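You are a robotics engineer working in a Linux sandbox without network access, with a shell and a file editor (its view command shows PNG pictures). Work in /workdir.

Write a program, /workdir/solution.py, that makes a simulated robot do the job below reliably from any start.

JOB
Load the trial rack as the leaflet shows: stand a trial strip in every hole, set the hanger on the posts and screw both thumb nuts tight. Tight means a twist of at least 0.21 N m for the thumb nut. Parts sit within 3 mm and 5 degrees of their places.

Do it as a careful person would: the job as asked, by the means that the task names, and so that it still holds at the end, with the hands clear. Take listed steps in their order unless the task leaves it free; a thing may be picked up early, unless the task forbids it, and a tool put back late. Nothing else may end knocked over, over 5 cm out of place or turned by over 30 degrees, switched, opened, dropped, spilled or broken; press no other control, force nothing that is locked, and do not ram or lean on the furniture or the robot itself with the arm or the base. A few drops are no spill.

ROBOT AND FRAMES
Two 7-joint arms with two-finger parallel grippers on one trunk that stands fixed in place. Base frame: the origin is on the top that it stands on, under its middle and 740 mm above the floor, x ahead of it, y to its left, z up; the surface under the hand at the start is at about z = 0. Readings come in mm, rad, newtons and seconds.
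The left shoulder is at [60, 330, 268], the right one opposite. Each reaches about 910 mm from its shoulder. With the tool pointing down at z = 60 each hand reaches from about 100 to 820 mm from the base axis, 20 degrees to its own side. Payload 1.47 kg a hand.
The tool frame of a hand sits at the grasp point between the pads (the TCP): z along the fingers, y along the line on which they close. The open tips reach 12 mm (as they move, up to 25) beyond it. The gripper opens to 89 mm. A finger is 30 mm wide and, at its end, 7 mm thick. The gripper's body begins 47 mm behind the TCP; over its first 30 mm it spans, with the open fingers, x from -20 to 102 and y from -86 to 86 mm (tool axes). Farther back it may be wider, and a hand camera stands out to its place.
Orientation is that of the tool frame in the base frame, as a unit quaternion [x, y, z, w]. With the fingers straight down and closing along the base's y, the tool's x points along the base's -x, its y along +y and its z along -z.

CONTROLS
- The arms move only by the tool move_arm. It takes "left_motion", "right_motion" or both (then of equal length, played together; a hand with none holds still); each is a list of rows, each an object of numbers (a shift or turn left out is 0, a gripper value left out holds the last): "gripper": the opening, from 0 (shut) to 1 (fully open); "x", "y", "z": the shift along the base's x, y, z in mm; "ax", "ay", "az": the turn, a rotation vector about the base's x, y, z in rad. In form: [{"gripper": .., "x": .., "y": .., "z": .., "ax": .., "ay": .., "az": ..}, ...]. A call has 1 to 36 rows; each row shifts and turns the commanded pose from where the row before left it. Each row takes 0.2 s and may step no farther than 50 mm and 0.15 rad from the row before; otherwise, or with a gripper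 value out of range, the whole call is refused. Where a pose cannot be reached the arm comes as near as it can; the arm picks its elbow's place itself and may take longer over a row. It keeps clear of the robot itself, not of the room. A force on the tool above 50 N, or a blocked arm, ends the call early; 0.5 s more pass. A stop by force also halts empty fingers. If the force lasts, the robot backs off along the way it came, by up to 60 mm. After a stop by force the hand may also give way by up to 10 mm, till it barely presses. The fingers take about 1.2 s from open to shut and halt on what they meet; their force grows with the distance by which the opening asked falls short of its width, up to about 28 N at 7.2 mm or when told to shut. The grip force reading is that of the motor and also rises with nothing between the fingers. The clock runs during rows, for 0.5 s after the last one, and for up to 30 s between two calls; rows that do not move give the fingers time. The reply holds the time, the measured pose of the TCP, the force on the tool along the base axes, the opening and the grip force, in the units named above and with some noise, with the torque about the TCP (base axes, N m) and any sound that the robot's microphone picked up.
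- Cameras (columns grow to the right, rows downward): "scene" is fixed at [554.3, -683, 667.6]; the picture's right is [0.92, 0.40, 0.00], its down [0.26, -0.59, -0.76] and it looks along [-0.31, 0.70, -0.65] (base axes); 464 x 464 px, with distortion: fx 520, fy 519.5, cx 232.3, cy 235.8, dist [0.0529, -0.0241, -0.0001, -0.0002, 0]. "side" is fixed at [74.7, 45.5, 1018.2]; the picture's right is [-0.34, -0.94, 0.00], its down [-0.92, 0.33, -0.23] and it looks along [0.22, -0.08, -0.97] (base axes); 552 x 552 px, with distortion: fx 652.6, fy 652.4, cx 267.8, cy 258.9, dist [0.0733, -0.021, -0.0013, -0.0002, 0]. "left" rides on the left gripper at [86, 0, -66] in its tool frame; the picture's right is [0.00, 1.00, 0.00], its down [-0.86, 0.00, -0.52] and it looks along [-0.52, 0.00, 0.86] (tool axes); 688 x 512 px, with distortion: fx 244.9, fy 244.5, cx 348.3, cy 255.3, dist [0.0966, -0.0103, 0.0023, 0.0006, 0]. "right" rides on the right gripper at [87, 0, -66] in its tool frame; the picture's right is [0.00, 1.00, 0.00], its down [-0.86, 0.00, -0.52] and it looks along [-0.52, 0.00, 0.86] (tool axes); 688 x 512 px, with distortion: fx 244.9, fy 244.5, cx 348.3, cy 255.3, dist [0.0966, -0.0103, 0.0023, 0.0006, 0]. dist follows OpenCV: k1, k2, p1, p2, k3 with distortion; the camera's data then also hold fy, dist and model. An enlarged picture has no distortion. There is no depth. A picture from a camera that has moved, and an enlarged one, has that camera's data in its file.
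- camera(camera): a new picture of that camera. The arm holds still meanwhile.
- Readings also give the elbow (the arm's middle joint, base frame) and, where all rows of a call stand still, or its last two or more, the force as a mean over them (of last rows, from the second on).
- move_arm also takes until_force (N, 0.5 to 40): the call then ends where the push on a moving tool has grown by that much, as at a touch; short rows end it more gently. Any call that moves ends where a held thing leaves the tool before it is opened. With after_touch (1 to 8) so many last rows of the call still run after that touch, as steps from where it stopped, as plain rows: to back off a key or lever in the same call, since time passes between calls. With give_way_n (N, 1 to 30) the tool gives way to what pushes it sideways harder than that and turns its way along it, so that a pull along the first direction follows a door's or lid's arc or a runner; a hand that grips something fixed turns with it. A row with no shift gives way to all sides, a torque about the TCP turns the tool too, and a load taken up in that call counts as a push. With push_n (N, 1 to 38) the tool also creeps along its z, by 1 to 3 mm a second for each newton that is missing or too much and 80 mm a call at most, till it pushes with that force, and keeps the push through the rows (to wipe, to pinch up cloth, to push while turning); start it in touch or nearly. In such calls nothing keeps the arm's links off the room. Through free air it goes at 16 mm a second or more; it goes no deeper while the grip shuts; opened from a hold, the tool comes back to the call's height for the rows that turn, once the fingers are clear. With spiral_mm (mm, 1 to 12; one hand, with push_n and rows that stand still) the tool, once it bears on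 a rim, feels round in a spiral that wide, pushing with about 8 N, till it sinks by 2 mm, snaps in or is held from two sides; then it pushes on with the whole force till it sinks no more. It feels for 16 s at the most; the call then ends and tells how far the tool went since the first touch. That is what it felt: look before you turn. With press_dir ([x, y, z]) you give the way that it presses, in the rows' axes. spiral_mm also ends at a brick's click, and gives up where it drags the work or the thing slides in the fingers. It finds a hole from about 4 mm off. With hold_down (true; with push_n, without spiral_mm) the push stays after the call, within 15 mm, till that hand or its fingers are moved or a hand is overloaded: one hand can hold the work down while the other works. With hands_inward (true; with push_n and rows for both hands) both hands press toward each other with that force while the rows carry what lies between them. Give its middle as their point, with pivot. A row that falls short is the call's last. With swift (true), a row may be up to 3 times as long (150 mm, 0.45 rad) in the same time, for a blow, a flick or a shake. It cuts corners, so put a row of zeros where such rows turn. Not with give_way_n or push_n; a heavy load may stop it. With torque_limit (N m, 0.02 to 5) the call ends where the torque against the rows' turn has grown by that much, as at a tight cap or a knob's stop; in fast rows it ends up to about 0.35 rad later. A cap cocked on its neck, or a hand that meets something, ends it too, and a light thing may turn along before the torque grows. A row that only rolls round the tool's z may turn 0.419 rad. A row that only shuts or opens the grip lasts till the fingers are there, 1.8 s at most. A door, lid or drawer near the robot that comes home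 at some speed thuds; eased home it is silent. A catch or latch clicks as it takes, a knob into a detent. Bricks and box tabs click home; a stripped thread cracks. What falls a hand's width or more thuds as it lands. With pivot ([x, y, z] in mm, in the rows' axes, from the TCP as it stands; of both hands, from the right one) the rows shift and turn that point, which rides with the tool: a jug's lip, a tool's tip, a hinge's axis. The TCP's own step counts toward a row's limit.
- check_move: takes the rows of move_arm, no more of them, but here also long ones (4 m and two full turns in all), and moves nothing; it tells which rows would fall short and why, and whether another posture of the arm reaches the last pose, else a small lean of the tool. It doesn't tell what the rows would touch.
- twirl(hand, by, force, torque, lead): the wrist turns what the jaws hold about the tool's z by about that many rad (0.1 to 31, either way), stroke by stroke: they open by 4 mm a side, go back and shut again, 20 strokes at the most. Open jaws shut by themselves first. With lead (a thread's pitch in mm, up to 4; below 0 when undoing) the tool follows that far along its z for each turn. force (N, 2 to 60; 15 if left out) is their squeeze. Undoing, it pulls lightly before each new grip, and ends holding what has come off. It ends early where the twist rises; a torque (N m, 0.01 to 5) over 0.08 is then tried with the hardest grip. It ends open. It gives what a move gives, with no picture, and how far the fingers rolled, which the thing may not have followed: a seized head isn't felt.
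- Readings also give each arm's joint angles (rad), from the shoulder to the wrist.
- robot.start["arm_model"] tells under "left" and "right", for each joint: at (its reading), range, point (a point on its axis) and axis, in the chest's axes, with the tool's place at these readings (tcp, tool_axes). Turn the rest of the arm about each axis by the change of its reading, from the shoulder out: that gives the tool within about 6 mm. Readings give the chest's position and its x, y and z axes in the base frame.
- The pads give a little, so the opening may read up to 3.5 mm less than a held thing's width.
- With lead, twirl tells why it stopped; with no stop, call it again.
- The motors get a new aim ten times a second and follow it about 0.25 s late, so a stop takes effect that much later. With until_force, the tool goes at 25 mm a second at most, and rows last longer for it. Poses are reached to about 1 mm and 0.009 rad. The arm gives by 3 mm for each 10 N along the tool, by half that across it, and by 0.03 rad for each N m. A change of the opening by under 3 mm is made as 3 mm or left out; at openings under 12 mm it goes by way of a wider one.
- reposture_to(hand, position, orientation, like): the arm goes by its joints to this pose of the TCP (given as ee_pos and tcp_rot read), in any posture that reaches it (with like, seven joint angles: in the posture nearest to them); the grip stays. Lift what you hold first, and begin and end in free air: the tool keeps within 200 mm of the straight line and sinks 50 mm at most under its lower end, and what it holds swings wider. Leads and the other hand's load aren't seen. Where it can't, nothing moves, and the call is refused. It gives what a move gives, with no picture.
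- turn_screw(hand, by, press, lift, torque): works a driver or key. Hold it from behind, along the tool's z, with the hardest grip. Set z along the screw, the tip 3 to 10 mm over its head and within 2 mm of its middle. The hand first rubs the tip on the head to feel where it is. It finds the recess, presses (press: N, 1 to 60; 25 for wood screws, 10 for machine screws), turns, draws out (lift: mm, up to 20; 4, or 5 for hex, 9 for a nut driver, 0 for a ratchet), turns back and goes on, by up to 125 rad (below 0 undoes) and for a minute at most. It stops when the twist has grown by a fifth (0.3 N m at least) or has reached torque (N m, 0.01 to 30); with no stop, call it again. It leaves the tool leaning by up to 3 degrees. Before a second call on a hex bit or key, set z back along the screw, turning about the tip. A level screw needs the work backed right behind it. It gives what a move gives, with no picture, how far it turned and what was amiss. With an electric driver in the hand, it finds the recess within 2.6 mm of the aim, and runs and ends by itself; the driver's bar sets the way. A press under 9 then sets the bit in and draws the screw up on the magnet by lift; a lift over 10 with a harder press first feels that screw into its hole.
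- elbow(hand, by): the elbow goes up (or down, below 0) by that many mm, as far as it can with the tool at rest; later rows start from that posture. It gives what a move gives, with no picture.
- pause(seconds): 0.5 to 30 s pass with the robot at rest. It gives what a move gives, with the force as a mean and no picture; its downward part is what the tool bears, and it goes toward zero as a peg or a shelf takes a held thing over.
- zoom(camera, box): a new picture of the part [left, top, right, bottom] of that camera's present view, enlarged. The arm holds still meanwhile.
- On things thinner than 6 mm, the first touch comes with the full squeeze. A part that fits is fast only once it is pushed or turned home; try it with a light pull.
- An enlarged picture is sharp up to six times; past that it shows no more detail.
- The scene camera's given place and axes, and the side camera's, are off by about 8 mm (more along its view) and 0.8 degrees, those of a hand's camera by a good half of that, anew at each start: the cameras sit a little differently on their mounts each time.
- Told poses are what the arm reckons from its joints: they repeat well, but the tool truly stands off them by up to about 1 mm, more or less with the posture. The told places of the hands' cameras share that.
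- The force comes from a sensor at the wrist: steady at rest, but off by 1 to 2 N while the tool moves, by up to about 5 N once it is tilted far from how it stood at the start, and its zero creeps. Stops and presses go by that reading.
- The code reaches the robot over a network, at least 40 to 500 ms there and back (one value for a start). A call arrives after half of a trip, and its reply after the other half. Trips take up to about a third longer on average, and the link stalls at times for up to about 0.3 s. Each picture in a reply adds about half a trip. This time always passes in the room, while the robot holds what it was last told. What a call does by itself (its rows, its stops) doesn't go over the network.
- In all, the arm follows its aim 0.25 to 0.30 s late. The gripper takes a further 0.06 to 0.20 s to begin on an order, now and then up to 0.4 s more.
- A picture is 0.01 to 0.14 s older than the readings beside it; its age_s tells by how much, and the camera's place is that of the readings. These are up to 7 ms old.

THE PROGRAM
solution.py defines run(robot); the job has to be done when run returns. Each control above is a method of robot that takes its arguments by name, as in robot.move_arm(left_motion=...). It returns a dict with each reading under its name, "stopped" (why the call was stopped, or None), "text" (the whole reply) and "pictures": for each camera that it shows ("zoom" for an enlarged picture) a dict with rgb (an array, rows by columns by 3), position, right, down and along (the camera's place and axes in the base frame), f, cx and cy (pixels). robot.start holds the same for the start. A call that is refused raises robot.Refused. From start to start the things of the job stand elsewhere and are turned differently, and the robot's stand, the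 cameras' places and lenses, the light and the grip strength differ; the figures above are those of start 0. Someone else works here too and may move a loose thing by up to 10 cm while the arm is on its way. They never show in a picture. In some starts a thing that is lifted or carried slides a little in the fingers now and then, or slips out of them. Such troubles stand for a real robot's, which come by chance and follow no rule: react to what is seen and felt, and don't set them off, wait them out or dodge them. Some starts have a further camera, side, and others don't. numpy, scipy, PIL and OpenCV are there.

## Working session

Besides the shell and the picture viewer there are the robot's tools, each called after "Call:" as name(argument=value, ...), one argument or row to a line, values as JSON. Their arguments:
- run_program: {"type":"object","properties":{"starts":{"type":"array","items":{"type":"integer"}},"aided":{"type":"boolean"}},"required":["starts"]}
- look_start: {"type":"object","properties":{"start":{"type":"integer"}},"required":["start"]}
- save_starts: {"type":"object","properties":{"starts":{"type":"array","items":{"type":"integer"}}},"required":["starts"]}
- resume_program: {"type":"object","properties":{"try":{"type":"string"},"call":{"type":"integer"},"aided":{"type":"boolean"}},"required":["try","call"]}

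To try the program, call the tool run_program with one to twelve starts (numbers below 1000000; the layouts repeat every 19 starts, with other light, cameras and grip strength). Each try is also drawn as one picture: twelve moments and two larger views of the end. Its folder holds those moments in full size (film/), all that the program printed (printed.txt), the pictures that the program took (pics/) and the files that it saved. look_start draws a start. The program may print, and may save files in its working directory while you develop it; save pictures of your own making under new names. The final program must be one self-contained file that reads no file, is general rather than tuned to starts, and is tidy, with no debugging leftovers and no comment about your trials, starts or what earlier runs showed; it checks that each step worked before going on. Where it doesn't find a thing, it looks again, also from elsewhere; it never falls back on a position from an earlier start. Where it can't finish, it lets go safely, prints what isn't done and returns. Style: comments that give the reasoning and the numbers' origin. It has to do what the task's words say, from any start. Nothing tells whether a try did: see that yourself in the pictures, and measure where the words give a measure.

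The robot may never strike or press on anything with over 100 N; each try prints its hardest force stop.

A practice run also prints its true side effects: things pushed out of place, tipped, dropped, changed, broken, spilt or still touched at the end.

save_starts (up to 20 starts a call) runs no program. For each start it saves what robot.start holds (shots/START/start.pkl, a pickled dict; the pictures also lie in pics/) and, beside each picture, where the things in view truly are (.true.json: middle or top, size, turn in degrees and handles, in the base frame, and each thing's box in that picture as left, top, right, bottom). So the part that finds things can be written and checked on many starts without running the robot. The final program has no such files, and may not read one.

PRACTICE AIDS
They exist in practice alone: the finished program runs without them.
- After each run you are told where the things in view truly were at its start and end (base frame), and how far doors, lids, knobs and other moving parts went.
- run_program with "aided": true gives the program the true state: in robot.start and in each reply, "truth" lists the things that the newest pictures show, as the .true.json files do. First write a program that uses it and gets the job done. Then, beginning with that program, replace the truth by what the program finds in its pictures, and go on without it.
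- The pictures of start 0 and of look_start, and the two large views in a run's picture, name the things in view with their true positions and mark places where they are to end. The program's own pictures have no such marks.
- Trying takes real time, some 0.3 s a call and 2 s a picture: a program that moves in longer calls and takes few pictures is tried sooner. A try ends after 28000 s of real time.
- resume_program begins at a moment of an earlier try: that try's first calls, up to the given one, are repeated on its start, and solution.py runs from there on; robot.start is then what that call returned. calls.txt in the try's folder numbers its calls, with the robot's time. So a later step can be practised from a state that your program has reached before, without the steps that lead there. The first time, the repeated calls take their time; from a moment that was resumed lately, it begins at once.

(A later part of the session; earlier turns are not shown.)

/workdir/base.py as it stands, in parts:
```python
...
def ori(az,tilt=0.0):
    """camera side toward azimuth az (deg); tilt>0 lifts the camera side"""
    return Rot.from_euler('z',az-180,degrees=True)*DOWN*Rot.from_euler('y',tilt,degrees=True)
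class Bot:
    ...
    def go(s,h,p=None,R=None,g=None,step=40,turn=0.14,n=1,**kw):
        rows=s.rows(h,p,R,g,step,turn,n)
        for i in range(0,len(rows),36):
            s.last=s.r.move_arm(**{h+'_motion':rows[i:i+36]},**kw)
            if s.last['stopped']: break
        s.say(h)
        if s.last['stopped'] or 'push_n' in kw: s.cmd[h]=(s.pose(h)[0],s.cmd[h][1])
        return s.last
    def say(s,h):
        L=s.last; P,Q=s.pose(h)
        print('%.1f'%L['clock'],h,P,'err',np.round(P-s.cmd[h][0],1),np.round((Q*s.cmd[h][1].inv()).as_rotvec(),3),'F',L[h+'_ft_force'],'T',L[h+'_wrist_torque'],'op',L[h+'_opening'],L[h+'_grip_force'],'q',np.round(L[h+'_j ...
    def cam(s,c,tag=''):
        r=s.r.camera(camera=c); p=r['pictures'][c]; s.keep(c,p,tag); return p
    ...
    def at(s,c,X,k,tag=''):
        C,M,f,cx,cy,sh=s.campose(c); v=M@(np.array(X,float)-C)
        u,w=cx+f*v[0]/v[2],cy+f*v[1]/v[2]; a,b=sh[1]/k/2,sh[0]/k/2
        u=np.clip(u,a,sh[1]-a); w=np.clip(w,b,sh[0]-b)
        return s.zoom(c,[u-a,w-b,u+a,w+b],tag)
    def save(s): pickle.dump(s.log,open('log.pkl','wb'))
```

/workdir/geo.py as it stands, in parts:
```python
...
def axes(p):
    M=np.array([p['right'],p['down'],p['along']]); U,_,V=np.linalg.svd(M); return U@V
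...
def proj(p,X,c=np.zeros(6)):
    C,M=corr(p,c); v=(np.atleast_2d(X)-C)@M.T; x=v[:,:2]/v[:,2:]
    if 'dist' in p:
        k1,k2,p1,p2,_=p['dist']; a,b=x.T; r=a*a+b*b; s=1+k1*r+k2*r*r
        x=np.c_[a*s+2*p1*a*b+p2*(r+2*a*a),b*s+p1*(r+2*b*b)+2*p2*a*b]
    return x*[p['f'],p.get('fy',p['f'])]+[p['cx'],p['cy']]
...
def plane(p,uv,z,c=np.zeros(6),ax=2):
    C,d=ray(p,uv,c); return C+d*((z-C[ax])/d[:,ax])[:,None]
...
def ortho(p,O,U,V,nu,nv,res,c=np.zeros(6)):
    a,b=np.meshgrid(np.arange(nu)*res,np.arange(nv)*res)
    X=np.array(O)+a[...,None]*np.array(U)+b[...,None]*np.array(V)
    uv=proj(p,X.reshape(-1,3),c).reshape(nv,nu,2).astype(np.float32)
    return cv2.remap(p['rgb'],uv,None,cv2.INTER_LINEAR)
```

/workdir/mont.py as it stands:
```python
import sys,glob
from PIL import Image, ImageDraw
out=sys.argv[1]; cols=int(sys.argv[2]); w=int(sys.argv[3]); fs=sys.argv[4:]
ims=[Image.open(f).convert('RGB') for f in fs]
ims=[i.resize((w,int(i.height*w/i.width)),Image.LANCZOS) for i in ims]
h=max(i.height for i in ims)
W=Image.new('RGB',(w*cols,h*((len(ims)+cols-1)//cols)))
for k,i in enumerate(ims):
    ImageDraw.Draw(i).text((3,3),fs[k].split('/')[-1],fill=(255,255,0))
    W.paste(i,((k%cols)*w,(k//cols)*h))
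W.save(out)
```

```bash
cd /workdir && sed -n 12,19p runs/004_start0/printed.txt | cut -c1-300; cat > a2.py <<'EOF'
from geo import *
from PIL import Image
L=pickle.load(open('runs/004_start0/log.pkl','rb'))
def blobs(p):
    g=cv2.GaussianBlur(p['rgb'].astype(np.float32).mean(2),(0,0),0.8)
    bg=cv2.morphologyEx(g,cv2.MORPH_CLOSE,cv2.getStructuringElement(cv2.MORPH_ELLIPSE,(29,29)))
    n,l,st,ce=cv2.connectedComponentsWithStats((g<0.55*bg).astype(np.uint8))
    k=[i for i in range(1,n) if 40<st[i,4]<400 and st[i,4]>0.65*st[i,2]*st[i,3] and 0.5<st[i,2]/st[i,3]<2]
    return ce[k],st[k,4]
H=np.array([[-11.11,22.225*(i-3),0] for i in range(7)]+[[11.11,22.225*(i-2.5),0] for i in range(6)])+[353.6,-19.3,56]
cal={}
for cam in('left','right'):
    V=[p for p in L if p['tag']=='rack' and p['cam']==cam]
    O=[]
    for p in V:
        b,ar=blobs(p);P=plane(p,b,56)
        best=min((np.linalg.norm((P+s)[None]-H[:,None],axis=2).min(1).clip(0,5).sum(),tuple(s)) for s in H[3]-P)
        D=np.linalg.norm((P+np.array(best[1]))[None]-H[:,None],axis=2)
        O.append([(i,b[D[i].argmin()]) for i in range(len(H)) if D[i].min()<4])
        j=D[3].argmin(); q=plane(p,[b[j],b[j]+[1,0],b[j]+[0,1]],56); print('dia',2*np.sqrt(ar[j]*np.linalg.norm(np.cross(q[1]-q[0],q[2]-q[0]))/np.pi).round(2),end=' ')
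    def res(x,w=0.3):
        c=x[:6];X=x[6:6+39].reshape(-1,3); e=x[45:].reshape(-1,6)
        return np.concatenate([((proj(p,X[[i for i,_ in o]],c+ee)-np.array([u for _,u in o]))/0.1).ravel() for p,o,ee in zip(V,O,e)]+[(e/[w,w,w,w/300,w/300,w/300]).ravel()])
    r=least_squares(res,np.r_[np.zeros(6),H.ravel(),np.zeros(6*len(V))],x_scale='jac')
    print(r.x[:3],np.degrees(r.x[3:6]),np.sqrt(np.mean(r.fun**2))*.1,[len(o) for o in O]); X=r.x[6:45].reshape(-1,3); print(X.T,X.mean(0))
    print(r.x[45:].reshape(-1,6)*[1,1,1,57,57,57]); cal[cam]=r.x[:6]
pickle.dump(cal,open('cal0.pkl','wb'))
k=0
for p in L:
    if p['tag']!='rack': Image.fromarray(p['rgb']).save('v/t_%02d_%s.png'%(k,p['tag'])); k+=1
EOF
rm -f v/t_*; python3 a2.py; python3 mont.py v/m.png 4 480 v/t_*
```

```text
40.3 left [350.1 219.6 162.6] err [ 0.1 -1.4 -0.9] [ 0.     0.    -0.006] F [-0.5, 0.3, 0.1] T [-0.04, -0.1, -0.01] op 88.8 0.0 q [ 0.19 -0.48  0.17  2.68  0.1   0.93 -1.3 ]  
43.1 left [249.4  99.1  98.5] err [-0.6 -0.9 -1.5] [0.    0.003 0.003] F [-0.6, 0.2, 0.1] T [-0.02, -0.08, -0.01] op 0.0 21.5 q [ 0.43 -0.4   0.49  2.81  0.29  0.72 -0.9 ]  
44.4 left [249.4  99.3  34.2] err [-0.6 -0.7 -0.8] [ 0.006 -0.     0.001] F [-0.5, 0.4, -0.1] T [-0.04, -0.07, 0.0] op 0.0 21.0 q [ 0.36 -0.14  0.57  2.85  0.18  0.42 -0.81]  
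47.7 left [249.8  98.6  24.8] err [-0.2 -1.4  9.8] [ 0.004 -0.001  0.   ] F [-0.2, 0.1, 0.5] T [0.0, -0.07, 0.0] op 0.0 21.0 q [ 0.34 -0.09  0.58  2.86  0.13  0.37 -0.78] stopped in row 11 (left hand): the force on the tool changed by as much as was asked; the commanded pose now lies on the row's li
49.4 left [249.7 100.8 169.6] err [-0.3  0.8 -0.4] [ 0.001 -0.004  0.   ] F [-0.3, 0.4, 0.2] T [-0.05, -0.05, -0.01] op 0.0 20.9 q [ 0.45 -0.58  0.42  2.7   0.27  1.   -0.91]  
51.3 left [353.6 -18.7 169.9] err [-0.4  0.3 -0.1] [ 0.006 -0.     0.   ] F [-0.3, 0.4, -0.1] T [-0.05, -0.04, -0.02] op 0.0 20.6 q [ 0.33  0.03  0.55  2.19 -0.02  0.93 -0.68]  
52.8 left [353.1 -19.1  95.1] err [-0.9 -0.1  0.1] [ 0.004 -0.001  0.   ] F [-0.4, 0.2, 0.0] T [-0.04, -0.05, 0.0] op 0.0 20.7 q [ 0.35  0.18  0.53  2.27 -0.14  0.73 -0.59]  
56.1 left [353.9 -18.6  85.1] err [-0.1  0.4 20.1] [ 0.004 -0.001  0.   ] F [-0.6, 0.2, 0.5] T [-0.03, -0.09, 0.0] op 0.0 22.5 q [ 0.36  0.2   0.52  2.27 -0.16  0.7  -0.58] stopped in row 12 (left hand): the force on the tool changed by as much as was asked; the commanded pose now lies on the row's 
dia 6.38 dia 6.5 dia 6.18 dia 6.3 dia 6.3 dia 6.4 dia 6.32 [  0.05 -16.69  97.76] [-0.28  0.   -0.08] 0.08258882307192233 [13, 13, 12, 13, 13, 13, 13]
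[[347.34 347.33 347.36 347.35 347.38 347.39 347.36 359.89 359.9  359.9  359.91 359.91 359.95]
 [-56.59 -44.07 -31.5  -18.97  -6.45   6.11  18.63 -50.32 -37.79 -25.23 -12.7   -0.18  12.34]
 [ 59.35  59.35  59.33  59.33  59.31  59.32  59.35  59.33  59.34  59.31  59.29  59.3   59.41]] [353.15 -18.98  59.33]
[[-0.11 -0.22 -0.04 -0.03  0.01 -0.01]
 [-0.4   0.15  0.07  0.03 -0.03 -0.04]
 [ 0.46  0.06  0.15 -0.   -0.02  0.03]
 [ 0.05 -0.1  -0.19  0.02  0.01  0.02]
 [-0.19  0.15 -0.18 -0.01 -0.03  0.02]
 [ 0.33  0.22 -0.2   0.03  0.02  0.  ]
 [-0.13 -0.26  0.39 -0.04  0.05 -0.02]]
dia 6.38 dia 6.3 dia 6.42 dia 6.18 dia 6.16 dia 6.38 dia 6.22 [ -0.15 -14.75  70.19] [ 0.12 -0.14  0.03] 0.11734749869976674 [13, 13, 13, 13, 13, 13, 12]
[[346.38 346.31 346.22 346.2  346.17 346.12 345.99 361.22 361.17 361.1  361.05 360.97 360.93]
 [-63.56 -48.7  -33.83 -18.95  -4.12  10.72  25.53 -56.05 -41.19 -26.31 -11.46   3.37  18.2 ]
 [ 57.98  57.96  57.94  57.92  57.92  57.97  58.07  57.91  57.95  57.91  57.96  57.99  58.03]] [353.06 -18.95  57.96]
[[ 0.03 -0.42  0.41  0.04  0.01 -0.01]
 [-0.12 -0.06 -0.06  0.05 -0.   -0.02]
 [ 0.23 -0.12  0.49 -0.06 -0.06  0.08]
 [ 0.09  0.11 -0.22  0.01  0.    0.03]
 [-0.21  0.29 -0.2  -0.02 -0.01 -0.02]
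 [ 0.04  0.1  -0.15  0.01  0.   -0.03]
 [-0.05  0.09 -0.26 -0.03  0.05 -0.02]]
```

View /workdir/v/m.png

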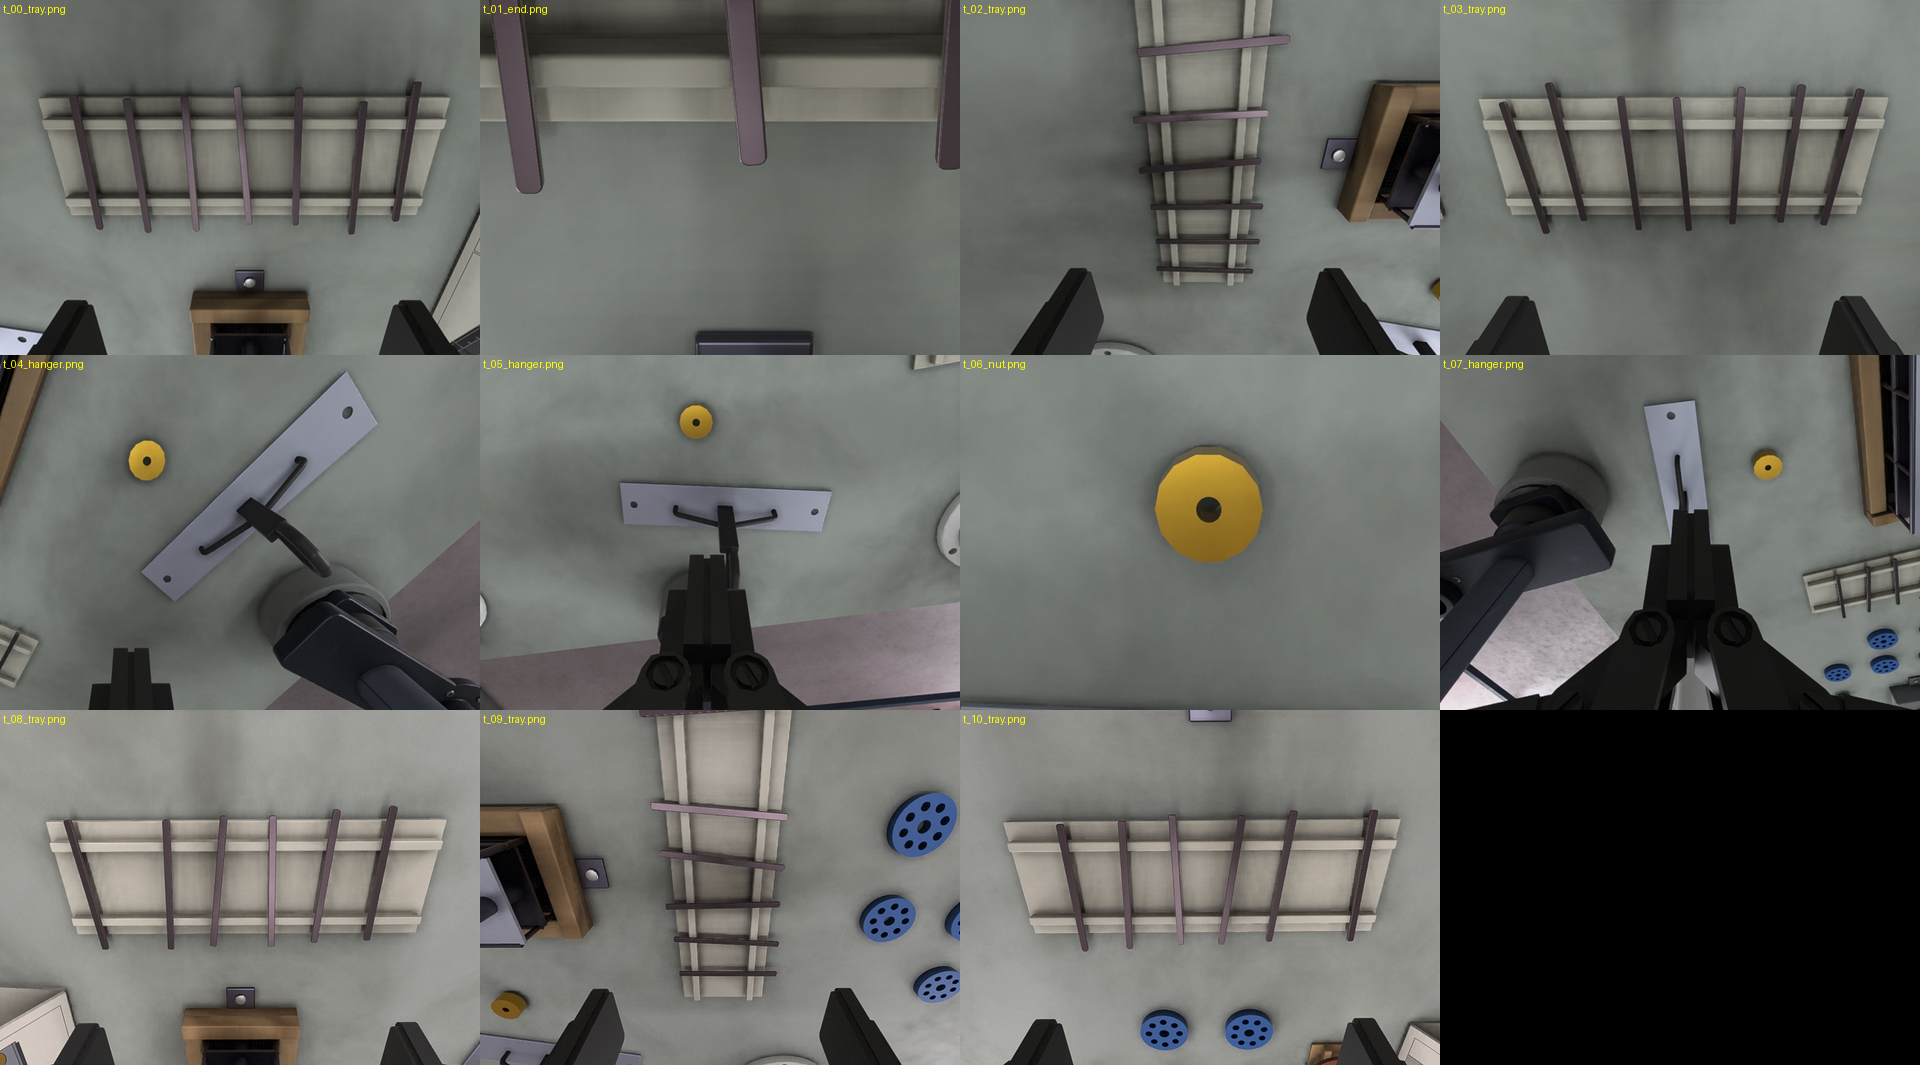

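```bash
cd /workdir && python3 - <<'EOF'
s=open('a2.py').read()
s=s.replace("c=x[:6];X=x[6:6+39].reshape(-1,3); e=x[45:].reshape(-1,6)","c=x[:6];X=Rot.from_rotvec(x[9:12]).apply(H-[353.6,-19.3,56])+x[6:9]; e=x[12:].reshape(-1,6)")
s=s.replace("H.ravel(),","353.6,-19.3,56,0,0,0,").replace("X=r.x[6:45].reshape(-1,3); print(X.T,X.mean(0))","print(r.x[6:9],np.degrees(r.x[9:12]))").replace("print(r.x[45:].reshape(-1,6)*[1,1,1,57,57,57]); ","")
open('a2.py','w').write(s)
EOF
python3 a2.py; cat > a3.py <<'EOF'
from geo import *
from PIL import Image
L=pickle.load(open('runs/004_start0/log.pkl','rb')); cal=pickle.load(open('cal0.pkl','rb'))
def grid(im,res,o0,o1,s0=1,s1=1,step=10):
    im=im.copy()
    for ax,o,s in((0,o0,s0),(1,o1,s1)):
        n=im.shape[1-ax]
        for v in range(-500,700,step):
            k=int(round((v-o)*s/res))
            if 0<=k<n:
                if ax==0: im[::4,k]=(255,255,0); cv2.putText(im,str(v),(k+1,10),0,0.33,(255,0,0))
                else: im[k,::4]=(255,255,0); cv2.putText(im,str(v),(1,k-1),0,0.33,(255,0,0))
    return im
R=[p for p in L if p['tag']=='rack' and p['cam']=='left']
a=grid(ortho(R[3],[353.2,-19-120,130],[0,1,0],[0,0,-1],960,340,.25,cal['left']),.25,-120,130,1,-1)
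b=grid(ortho(R[4],[353.2,-19-120,130],[0,1,0],[0,0,-1],960,340,.25,cal['left']),.25,-120,130,1,-1)
c=grid(ortho(R[4],[353.2-45,-19-120,59.5],[0,1,0],[1,0,0],960,360,.25,cal['left']),.25,-120,-45)
Hh=[p for p in L if p['tag']=='hanger']
u=np.array([np.cos(np.radians(77)),np.sin(np.radians(77)),0]); v=np.array([u[1],-u[0],0]); O=np.array([124,-46,0.])
d=grid(ortho(Hh[1],O-120*u-30*v+[0,0,2],u,v,960,240,.25,cal['left']),.25,-120,-30)
e=grid(ortho(Hh[1],O-60*u+[0,0,135],u,[0,0,-1],480,540,.25,cal['left']),.25,-60,135,1,-1)
f=grid(ortho(Hh[0],O-60*u+[0,0,135],u,[0,0,-1],480,540,.25,cal['left']),.25,-60,135,1,-1)
T=[p for p in L if p['tag']=='tray']
g=np.hstack([grid(ortho(T[i],[300,155,13],[0,1,0],[1,0,0],480,260,.25,cal['left']),.25,155,300) for i in(0,2)])
Image.fromarray(np.hstack([np.vstack([a,b,c]),np.vstack([d,np.hstack([e,f]),g])])).save('v/m.png')
EOF
python3 a3.py
```

```text
dia 6.38 dia 6.5 dia 6.18 dia 6.3 dia 6.3 dia 6.4 dia 6.32 [-0.21  3.56 -1.64] [-0.27 -0.02 -0.04] 0.10186046291504083 [13, 13, 12, 13, 13, 13, 13]
[354.36 -19.26  61.55] [-0.02  0.02 -0.08]
dia 6.38 dia 6.3 dia 6.42 dia 6.18 dia 6.16 dia 6.38 dia 6.22 [ 0.25 -0.39 -7.34] [ 0.17 -0.19  0.18] 0.13594458660577635 [13, 13, 13, 13, 13, 13, 12]
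[353.87 -19.58  59.59] [-0.05 -0.01  0.09]
```

View /workdir/v/m.png

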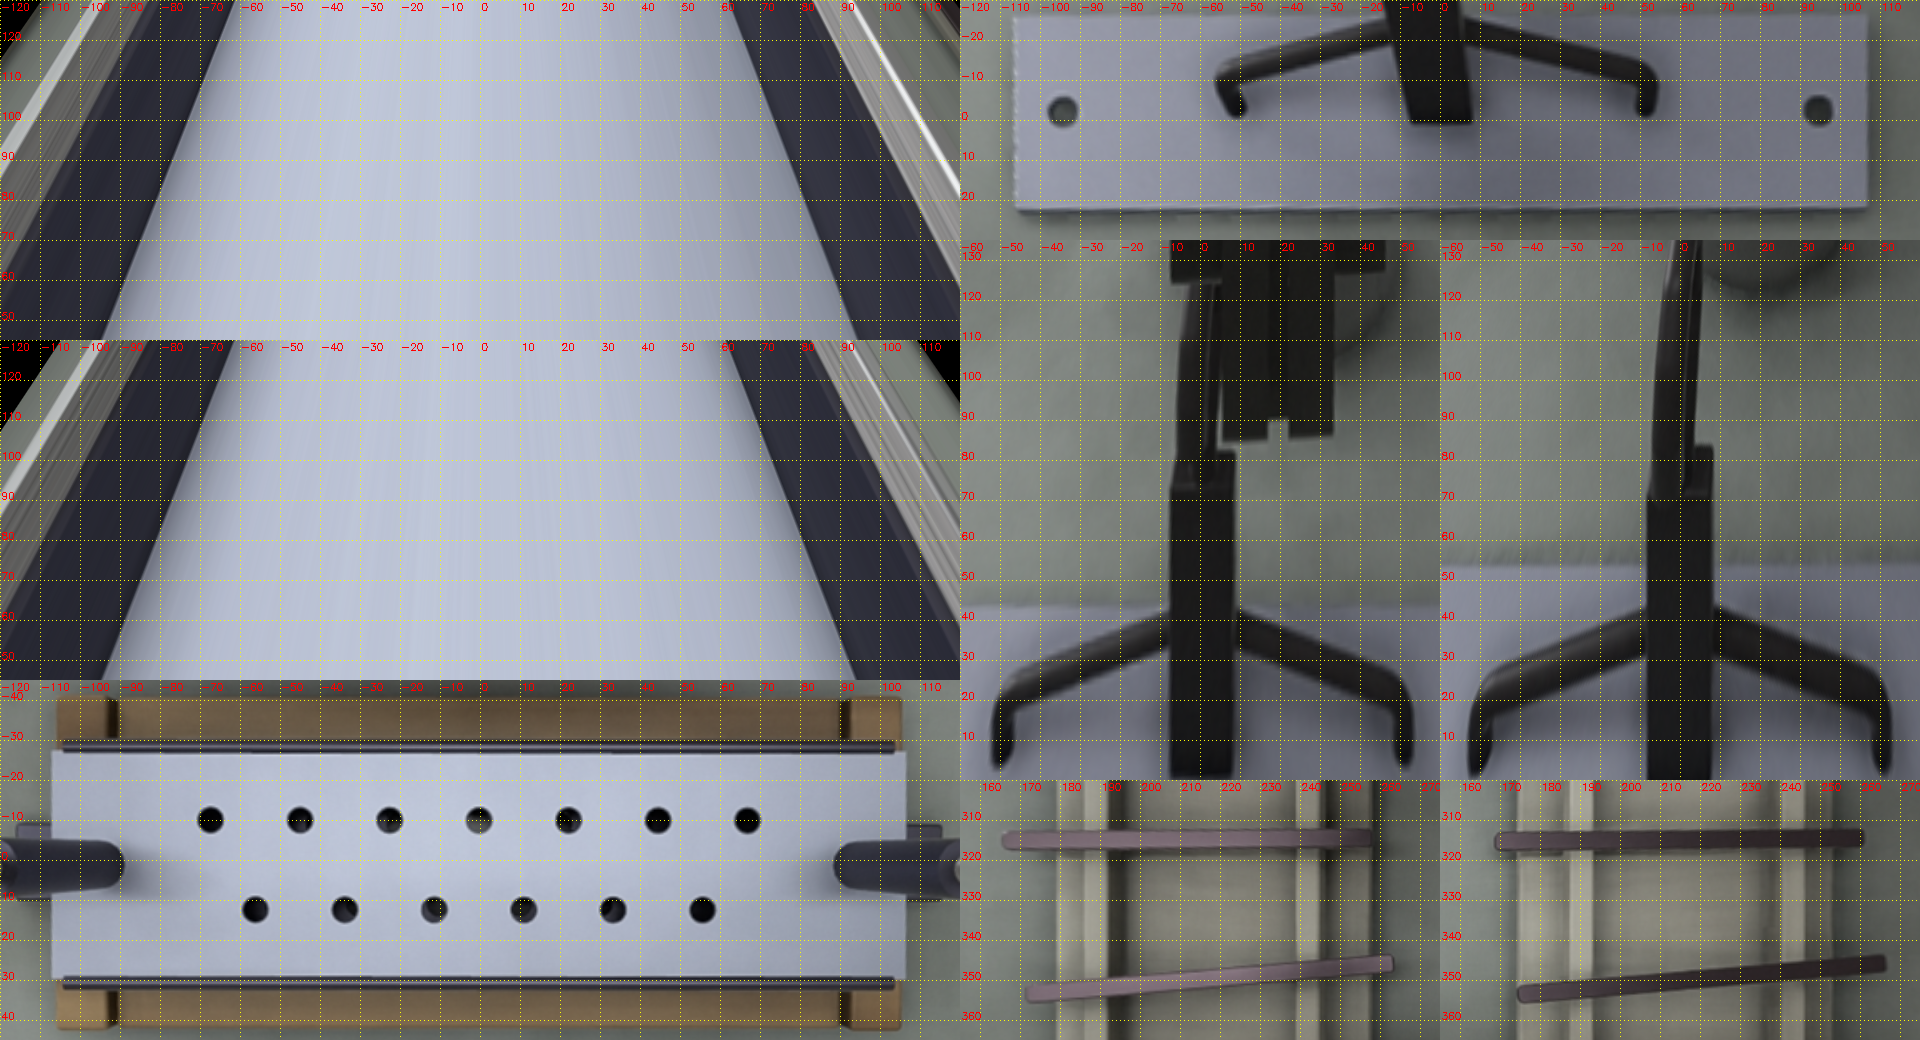

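```bash
cd /workdir && cat >> base.py <<'EOF'
def view(X,az,tilt,d,off=(-.35,0,.937)):
    R=ori(az,tilt); return np.array(X,float)-R.apply(np.array([86.5,0,-66])+d*np.array(off)),R
EOF
cat base.py > solution.py; cat >> solution.py <<'EOF'
def run(robot):
    b=Bot(robot)
    try:
        C=[353.6,-19.3,60]
        b.go('right',[300,-400,300],ori(90))
        for h,s in(('left',1),('right',-1)):
            for az,t,d in ((270,0,300),(270,0,200),(270,40,200),(270,70,300),(270,-20,230),(270,-30,300),(200,20,200),(200,0,260),(315,20,230),(360,30,220),(360,0,200),(360,-20,260),(405,0,200),(450,30,230),(450,0,200),(450,0,300),(450,-25,230)):
                b.go(h,*view(C,s*az,t,d))
                b.at(h,C,d/90,'rack')
            b.go(h,[300,s*400,300],ori(360))
        for c in('scene','side'): b.at(c,C,3.5,'rack')
    finally: b.save()
EOF
cat > kin.py <<'EOF'
import numpy as np
from scipy.spatial.transform import Rotation as Rot
def fk(m,q,frames=False):
    R=np.eye(3);t=np.array([0,0,268.]);F=[]
    for a,p,d in zip(np.array(m['axis']),np.array(m['point']),np.array(q)-m['at']):
        a=a/np.linalg.norm(a); F.append((R@p+t,R@a)); S=Rot.from_rotvec(a*d).as_matrix(); t=t+R@(p-S@p); R=R@S
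    out=(R@m['tcp']+t,R@np.array(m['tool_axes']).T)
    return out+(F,) if frames else out
EOF
```

```text
(no output)
```

Call:
run_program(
  starts=[0],
)

```text
start 0: the program ran to its end; ended at 106 s after 73 calls; force stops 0; side effects: none; picture: runs/005_start0/film.png
truly, at the start (base frame, mm): trial strip middle [250.0, 213.0, 14.0], turned -92.0 degrees; trial strip middle [282.0, 211.0, 14.0], turned -90.0 degrees; trial strip middle [316.0, 212.0, 14.0], turned -89.0 degrees; trial strip middle [350.0, 218.0, 14.0], turned -85.0 degrees; trial strip middle [384.0, 217.0, 14.0], turned -87.0 degrees; trial strip middle [423.0, 209.0, 14.0], turned -86.0 degrees; trial strip middle [452.0, 220.0, 14.0], turned -85.0 degrees; trial strip middle [264.0, -260.0, 14.0], turned -90.0 degrees; trial strip middle [299.0, -258.0, 14.0], turned -93.0 degrees; trial strip middle [333.0, -255.0, 14.0], turned -89.0 degrees; trial strip middle [368.0, -255.0, 14.0], turned -97.0 degrees; trial strip middle [401.0, -253.0, 14.0], turned -95.0 degrees; trial strip middle [454.0, -253.0, 14.0], turned -87.0 degrees; rack hanger middle [124.0, -46.0, 66.0], turned 77.0 degrees; thumb nut middle [217.0, -35.0, 7.0], turned 67.0 degrees; thumb nut middle [572.0, -225.0, 7.0], turned -130.0 degrees
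truly, at the end (base frame, mm): trial strip middle [250.0, 213.0, 14.0], turned -92.0 degrees; trial strip middle [282.0, 211.0, 14.0], turned -90.0 degrees; trial strip middle [316.0, 212.0, 14.0], turned -89.0 degrees; trial strip middle [350.0, 218.0, 14.0], turned -85.0 degrees; trial strip middle [384.0, 217.0, 14.0], turned -87.0 degrees; trial strip middle [423.0, 209.0, 14.0], turned -86.0 degrees; trial strip middle [452.0, 220.0, 14.0], turned -85.0 degrees; trial strip middle [264.0, -260.0, 14.0], turned -90.0 degrees; trial strip middle [299.0, -258.0, 14.0], turned -93.0 degrees; trial strip middle [333.0, -255.0, 14.0], turned -89.0 degrees; trial strip middle [368.0, -255.0, 14.0], turned -97.0 degrees; trial strip middle [401.0, -253.0, 14.0], turned -95.0 degrees; trial strip middle [454.0, -253.0, 14.0], turned -87.0 degrees; rack hanger middle [124.0, -46.0, 66.0], turned 77.0 degrees; thumb nut middle [217.0, -35.0, 7.0], turned 67.0 degrees; thumb nut middle [572.0, -225.0, 7.0], turned -130.0 degrees
.01] op 88.8 0.0 q [ 0.6  -0.06 -0.94  2.68  1.08  1.37 -2.66]  
68.6 right [354.3  26.6 202. ] err [ 0.7  0.4 -0.5] [ 0.001 -0.004 -0.001] F [-0.1, 0.0, -0.4] T [-0.02, 0.01, 0.01] op 88.8 0.0 q [ 0.66  0.24  0.35  1.81 -0.27  1.41 -0.47]  
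70.8 right [353.6 105.2 236.6] err [ 0.   0.9 -0.4] [-0.002 -0.002 -0.001] F [-0.1, 0.6, 0.6] T [-0.04, 0.0, 0.0] op 88.8 0.0 q [ 0.88  0.64  0.35  1.15 -0.4   1.88 -0.38]  
74.6 right [407.7 -38.4 168.5] err [0.5 0.4 0.1] [ 0.002 -0.002  0.002] F [0.3, -0.2, 0.2] T [0.01, 0.04, 0.01] op 88.8 0.2 q [ 0.17  0.18  0.42  2.    0.22  1.18 -2.31]  
76.8 right [349.3 -18.2 237.6] err [-0.1 -0.4 -0. ] [-0.    -0.    -0.007] F [0.2, -0.4, 0.0] T [0.04, 0.04, 0.0] op 88.8 0.1 q [ 0.27 -0.18  0.52  2.18  0.1   1.12 -2.04]  
81.3 right [314.5 -59.5 198. ] err [ 1.  -0.1 -0.4] [-0.003  0.002 -0.005] F [0.1, -0.3, 0.0] T [0.06, 0.0, 0.01] op 88.8 0.0 q [ 0.12 -0.68  0.7   2.71  0.66  0.72 -0.45]  
84.1 right [275.8 -19.3 177. ] err [0.5 0.  0.4] [ 0.     0.002 -0.008] F [0.0, -0.1, -0.5] T [0.04, -0.07, 0.0] op 88.8 0.2 q [-0.06 -1.03  1.25  2.64  0.73  0.79  0.61]  
86.4 right [336.9 -19.  181.7] err [-0.2  0.3  0.3] [-0.006 -0.002 -0.002] F [0.0, 0.0, 0.1] T [0.0, 0.0, 0.0] op 88.8 0.0 q [-0.56 -0.49  1.29  2.28  0.54  1.08  0.43]  
88.5 right [418.7 -18.4 226.5] err [0.1 0.9 1.1] [-0.005 -0.003  0.005] F [0.4, 0.1, 0.0] T [-0.02, 0.06, 0.02] op 88.8 0.0 q [-1.59 -0.5   1.98  1.68  0.57  1.62  0.28]  
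91.4 right [342.2  -7.4 182.3] err [0.3 0.2 0.9] [-0.002  0.001 -0.008] F [0.1, -0.1, -0.5] T [0.03, 0.02, 0.0] op 88.8 0.1 q [-0.68 -0.6   1.37  2.23  0.65  1.14  1.14]  
94.3 right [354.6  61.  186.2] err [ 1.   0.3 -0.3] [-0.003 -0.004 -0.005] F [0.0, 0.2, -0.1] T [-0.03, 0.01, 0.0] op 88.8 0.0 q [-1.21 -1.03  1.73  1.49  0.56  1.73  2.07]  
96.6 right [353.4  -1.8 180.9] err [-0.2  1.  -0.5] [ 0.001  0.001 -0.003] F [0.1, -0.4, -0.2] T [0.04, 0.02, 0.0] op 88.8 0.1 q [-0.8  -0.78  1.41  2.17  0.82  1.26  1.79]  
98.7 right [354.9 -37.5 275.6] err [1.3 0.3 0.5] [ 0.003  0.    -0.003] F [0.0, 0.0, -0.4] T [0.01, 0.01, 0.0] op 88.8 0.1 q [-0.71 -0.75  1.13  2.08  0.67  1.47  1.79]  
101.2 right [353.8 -77.3 197.2] err [ 0.2 -0.3 -0.8] [-0.002  0.005 -0.003] F [0.0, -0.3, 0.0] T [0.05, -0.03, 0.0] op 88.8 0.1 q [-0.53 -0.68  0.94  2.53  1.07  1.18  1.38]  
105.1 right [ 300.1 -399.1  300.1] err [0.1 0.9 0.1] [ 0.004 -0.002 -0.004] F [-0.2, -0.3, -0.2] T [0.06, -0.02, 0.01] op 88.8 0.0 q [-0.45 -0.82  0.12  2.49  0.09  1.46 -0.38]
```

```bash
cd /workdir && cat >> base.py <<'EOF'
import builtins
def print(*a):
    with open('log.txt','a') as f: builtins.print(*a,file=f)
EOF
cat > a4.py <<'EOF'
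from geo import *
from kin import fk
from scipy.ndimage import map_coordinates
L=pickle.load(open('runs/005_start0/log.pkl','rb'))
AM=pickle.load(open('shots/0/start.pkl','rb'))['arm_model']
PAT=np.array([[-.5,(i-3),0] for i in range(7)]+[[.5,(i-2.5),0] for i in range(6)])
def blobs(p):
    g=cv2.GaussianBlur(p['rgb'].astype(np.float32).mean(2),(0,0),0.8)
    bg=cv2.morphologyEx(g,cv2.MORPH_CLOSE,cv2.getStructuringElement(cv2.MORPH_ELLIPSE,(31,31)))
    n,l,st,ce=cv2.connectedComponentsWithStats((g<0.55*bg).astype(np.uint8))
    k=[i for i in range(1,n) if 40<st[i,4]<500 and st[i,4]>0.65*st[i,2]*st[i,3] and 0.5<st[i,2]/st[i,3]<2]
    return ce[k]
def rim(p,X):
    g=p['rgb'].astype(float).mean(2); th=np.linspace(0,2*np.pi,36,endpoint=False); rr=np.arange(1.8,4.8,.1); D=np.c_[np.cos(th),np.sin(th),0*th]
    for it in range(3):
        uv=proj(p,(X+D[:,None]*rr[None,:,None]).reshape(-1,3)); v=map_coordinates(g,uv.T[::-1],order=1).reshape(36,-1)
        d=np.diff(v,axis=1).clip(0); d=(d-0.3*d.max(1,keepdims=True)).clip(0); r=(d*(rr[1:]-.05)).sum(1)/d.sum(1)
        A=np.c_[D[:,:2],np.ones(36)]; s=np.linalg.lstsq(A,r,rcond=None)[0]; X=X+[s[0],s[1],0]
    return proj(p,X)[0],s[2],np.std(A@s-r)
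H=PAT*22.2+[353.6,-19.3,60]
for p in L:
    b=blobs(p);P=plane(p,b,60)
    best=min((np.linalg.norm((P+s)[None]-H[:,None],axis=2).min(1).clip(0,5).sum(),tuple(s)) for s in H[3]-P)
    D=np.linalg.norm((P+np.array(best[1]))[None]-H[:,None],axis=2)
    o=[(i,)+rim(p,P[D[i].argmin()]) for i in range(13) if D[i].min()<4]; o=[x for x in o if x[3]<0.15]
    p['i']=[x[0] for x in o]; p['uv']=np.array([x[1] for x in o]); p['rad']=np.mean([x[2] for x in o])
print([(len(p['i']),round(p['rad'],2)) for p in L])
pickle.dump([{k:v for k,v in p.items() if k!='rgb'} for p in L],open('obs5.pkl','wb'))
EOF
python3 a4.py | sed 's/np.float64//g'; cat > a5.py <<'EOF'
from geo import *
from kin import fk
L=pickle.load(open('obs5.pkl','rb'))
AM=pickle.load(open('shots/0/start.pkl','rb'))['arm_model']
PAT=np.array([[-.5,(i-3),0] for i in range(7)]+[[.5,(i-2.5),0] for i in range(6)])
for cam in('left','right'):
    V=[p for p in L if p['cam']==cam and len(p['i'])>6]
    for p in V:
        t,R,F=fk(AM[cam],p['read'][cam+'_joint angles'],True); p['F']=F; p['fke']=t-p['read'][cam+'_ee_pos']
        Q=Rot.from_quat(p['read'][cam+'_tcp_rot']); p['ct']=Q.inv().apply(p['position']-p['read'][cam+'_ee_pos'])
    print(cam,'fk err',np.abs([p['fke'] for p in V]).max(0),'cam in tool',np.mean([p['ct'] for p in V],0),np.std([p['ct'] for p in V],0))
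    def res(x,wj,we,wf):
        c=x[:6]; X=Rot.from_rotvec([0,0,x[9]]).apply(PAT*[x[10],x[11],0])+x[6:9]; j=x[12:19]; e=x[20:].reshape(-1,6); out=[]
        for p,ee in zip(V,e):
            M=axes(p); w=sum(a*d for (o,a),d in zip(p['F'],j)); t=sum(np.cross(a*d,p['position']-o) for (o,a),d in zip(p['F'],j))
            out.append(((proj(dict(p,f=p['f']*(1+x[19])),X[p['i']],c+ee+np.r_[M@t,M@w])-p['uv'])/0.05).ravel())
        return np.concatenate(out+[j/wj,[x[19]/wf],(e/([we]*3+[we/300]*3)).ravel()])
    n=sum(len(p['i'])*2 for p in V)
    for wj,we,wf in((1e-6,1e-4,1e-6),(1e-6,.3,1e-6),(3e-3,.1,1e-6),(3e-3,.1,.02)):
        r=least_squares(res,np.r_[np.zeros(6),353.6,-19.3,60,0,22.2,22.2,np.zeros(8+6*len(V))],args=(wj,we,wf),x_scale='jac',max_nfev=8)
        x=r.x; print('c',x[:3],np.degrees(x[3:6]),'rack',x[6:9],np.degrees(x[9]).round(2),'pitch',x[10:12].round(3).tolist(),'j mrad',x[12:19]*1e3,'f',x[19].round(4),'px',np.std(r.fun[:n]*.05).round(3),'e',np.std(x[20:].reshape(-1,6),0)*[1,1,1,1e3,1e3,1e3])
EOF
python3 a5.py
```

```text
[(13, (3.21)), (12, (3.19)), (13, (3.29)), (11, (3.32)), (13, (3.21)), (11, (3.18)), (13, (3.24)), (13, (3.21)), (13, (3.24)), (13, (3.25)), (13, (3.22)), (11, (3.21)), (13, (3.2)), (13, (3.24)), (13, (3.22)), (13, (3.21)), (12, (3.18)), (13, (3.23)), (12, (3.2)), (13, (3.16)), (11, (3.17)), (12, (3.23)), (10, (3.24)), (13, (3.18)), (13, (3.22)), (13, (3.19)), (13, (3.18)), (13, (3.2)), (6, (3.25)), (13, (3.19)), (13, (3.19)), (13, (3.19)), (13, (3.22)), (12, (3.22)), (11, (3.19)), (13, (3.22))]
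left fk err [0.66 0.67 0.78] cam in tool [ 86.35  -0.01 -67.16] [0.92 0.8  0.57]
c [-0.31  3.3   0.11] [-0.22  0.05 -0.14] rack [354.29 -19.16  61.62] 0.07 pitch [21.999, 22.01] j mrad [-0.    0.01 -0.   -0.    0.02 -0.01  0.  ] f -0.0 px 0.49 e [0. 0. 0. 0. 0. 0.]
c [0.07 3.44 0.06] [-0.17 -0.07 -0.02] rack [354.33 -19.1   61.26] -0.09 pitch [22.037, 22.042] j mrad [-0.  0. -0.  0. -0. -0.  0.] f -0.0 px 0.05 e [0.16 0.21 0.31 1.03 0.53 0.5 ]
c [0.04 3.33 0.62] [-0.15 -0.09 -0.01] rack [354.57 -18.9   60.75] -0.06 pitch [22.004, 22.01] j mrad [-0.42  0.88 -0.22  0.65 -0.08 -1.14  0.19] f -0.0 px 0.053 e [0.14 0.08 0.1  0.39 0.39 0.3 ]
c [0.04 3.34 0.63] [-0.16 -0.09 -0.01] rack [354.57 -18.89  60.74] -0.06 pitch [22.009, 22.015] j mrad [-0.42  0.87 -0.21  0.66 -0.09 -1.15  0.19] f -0.0003 px 0.053 e [0.14 0.08 0.1  0.4  0.4  0.3 ]
right fk err [0.7  1.09 0.85] cam in tool [ 86.59  -0.1  -65.81] [0.51 0.56 0.21]
c [ 0.36 -0.38 -4.98] [ 0.26 -0.25  0.29] rack [354.04 -19.6   59.32] -0.04 pitch [22.009, 22.031] j mrad [ 0.   -0.   -0.   -0.   -0.02 -0.    0.  ] f 0.0 px 0.483 e [0. 0. 0. 0. 0. 0.]
c [ 0.21 -0.54 -4.7 ] [ 0.25 -0.21  0.26] rack [354.23 -19.39  59.21] -0.0 pitch [21.998, 22.014] j mrad [ 0. -0. -0. -0.  0. -0.  0.] f -0.0 px 0.04 e [0.18 0.16 0.19 0.95 0.83 0.79]
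c [ 0.21 -0.7  -4.77] [ 0.21 -0.21  0.24] rack [354.23 -18.84  59.71] 0.05 pitch [22.02, 22.036] j mrad [ 2.24 -1.27 -1.16 -0.58 -0.14 -0.43  0.73] f -0.0 px 0.041 e [0.13 0.05 0.1  0.32 0.38 0.21]
c [ 0.21 -0.64 -4.71] [ 0.21 -0.21  0.24] rack [354.31 -18.92  59.7 ] 0.05 pitch [22.055, 22.068] j mrad [ 2.06 -1.32 -1.16 -0.54 -0.19 -0.5   0.67] f -0.0018 px 0.04 e [0.12 0.05 0.11 0.31 0.36 0.22]
```

```bash
cd /workdir && cat >> base.py <<'EOF'
def pause(b,h,t=0.5):
    b.last=b.r.pause(seconds=t); b.say(h)
def grip(b,h,g):
    b.last=b.r.move_arm(**{h+'_motion':[{'gripper':g}]}); b.say(h)
def truth(b,c='side',name='trial strip',zmin=20):
    r=b.r.camera(camera=c); print('   TRUTH',[(t['centre'],t['yaw'],t['tilt'],t['size'],t['foot_top_z']) for t in r.get('truth',[]) if t['name']==name and t['centre'][2]>zmin])
EOF
cat base.py > solution.py; cat >> solution.py <<'EOF'
def run(robot):
    b=Bot(robot)
    try:
        C=np.array([354.2,-19.3,60])
        b.go('right',[350,-150,300],ori(90),g=.25)
        for i in range(3): pause(b,'right')
        for d in ([.3,0,0],[.3,0,0],[-.3,0,0],[0,.3,0],[0,-.3,0],[0,0,-.5],[0,0,-5],[0,0,-5],[0,0,5]):
            b.go('right',b.cmd['right'][0]+d); pause(b,'right')
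        b.go('left',[350,218,200],ori(315),g=.22)
        b.go('left',[350,218,90],ori(455))
        b.go('left',[350,216,34],step=15); pause(b,'left')
        b.at('left',[350,218,14],2,'pre')
        grip(b,'left',0)
        b.at('left',[350,218,14],2,'held')
        b.go('left',[350,216,150],step=20)
        S=np.array([350,130,200.])
        R=ori(450,-90); b.go('left',S-R.apply([2,0,20]),R); pause(b,'left')
        b.go('right',S+[0,0,45+25+15],ori(270)) if 0 else None
        b.go('right',[350,-100,300],ori(0))
        b.go('right',S+[0,-60,45+25+25],ori(-90)); 
        b.cam('right','hand'); b.at('right',S+[0,0,20],3,'hand')
        b.go('right',S+[0,0,45+25+10])
        b.go('right',S+[0,0,45+25-14],step=8); pause(b,'right'); b.say('left')
        grip(b,'right',0); b.say('left')
        b.at('scene',S+[0,0,30],2.5,'hand')
        grip(b,'left',.22); b.say('right')
        b.go('left',b.cmd['left'][0]+[0,60,0])
        truth(b)
        b.at('right',S,3,'inhand')
        b.go('left',[354,160,110],ori(450,-30),g=1)
        Hh=C+[11,11,0]
        b.go('right',Hh+[0,0,101+80])
        b.go('right',Hh+[0,0,101+4],step=20); pause(b,'right')
        b.at('right',Hh,4,'hover'); b.at('left',Hh,5,'hover');b.at('scene',Hh,6,'hover'); b.cam('left')
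        truth(b,'scene')
    finally: b.save()
EOF
```

```text
(no output)
```

Call:
run_program(
  starts=[0],
  aided=true,
)

```text
start 0: the program ran to its end; ended at 81 s after 54 calls; force stops 0; side effects: trial strip is still touched; picture: runs/006_start0/film.png
truly, at the start (base frame, mm): trial strip middle [250.0, 213.0, 14.0], turned -92.0 degrees; trial strip middle [282.0, 211.0, 14.0], turned -90.0 degrees; trial strip middle [316.0, 212.0, 14.0], turned -89.0 degrees; trial strip middle [350.0, 218.0, 14.0], turned -85.0 degrees; trial strip middle [384.0, 217.0, 14.0], turned -87.0 degrees; trial strip middle [423.0, 209.0, 14.0], turned -86.0 degrees; trial strip middle [452.0, 220.0, 14.0], turned -85.0 degrees; trial strip middle [264.0, -260.0, 14.0], turned -90.0 degrees; trial strip middle [299.0, -258.0, 14.0], turned -93.0 degrees; trial strip middle [333.0, -255.0, 14.0], turned -89.0 degrees; trial strip middle [368.0, -255.0, 14.0], turned -97.0 degrees; trial strip middle [401.0, -253.0, 14.0], turned -95.0 degrees; trial strip middle [454.0, -253.0, 14.0], turned -87.0 degrees; rack hanger middle [124.0, -46.0, 66.0], turned 77.0 degrees; thumb nut middle [217.0, -35.0, 7.0], turned 67.0 degrees; thumb nut middle [572.0, -225.0, 7.0], turned -130.0 degrees
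truly, at the end (base frame, mm): trial strip middle [250.0, 213.0, 14.0], turned -92.0 degrees; trial strip middle [282.0, 211.0, 14.0], turned -90.0 degrees; trial strip middle [316.0, 212.0, 14.0], turned -89.0 degrees; trial strip middle [366.0, -9.0, 108.0], turned -138.0 degrees; trial strip middle [384.0, 217.0, 14.0], turned -87.0 degrees; trial strip middle [423.0, 209.0, 14.0], turned -86.0 degrees; trial strip middle [452.0, 220.0, 14.0], turned -85.0 degrees; trial strip middle [264.0, -260.0, 14.0], turned -90.0 degrees; trial strip middle [299.0, -258.0, 14.0], turned -93.0 degrees; trial strip middle [333.0, -255.0, 14.0], turned -89.0 degrees; trial strip middle [368.0, -255.0, 14.0], turned -97.0 degrees; trial strip middle [401.0, -253.0, 14.0], turned -95.0 degrees; trial strip middle [454.0, -253.0, 14.0], turned -87.0 degrees; rack hanger middle [124.0, -46.0, 66.0], turned 77.0 degrees; thumb nut middle [217.0, -35.0, 7.0], turned 67.0 degrees; thumb nut middle [572.0, -225.0, 7.0], turned -130.0 degrees
```

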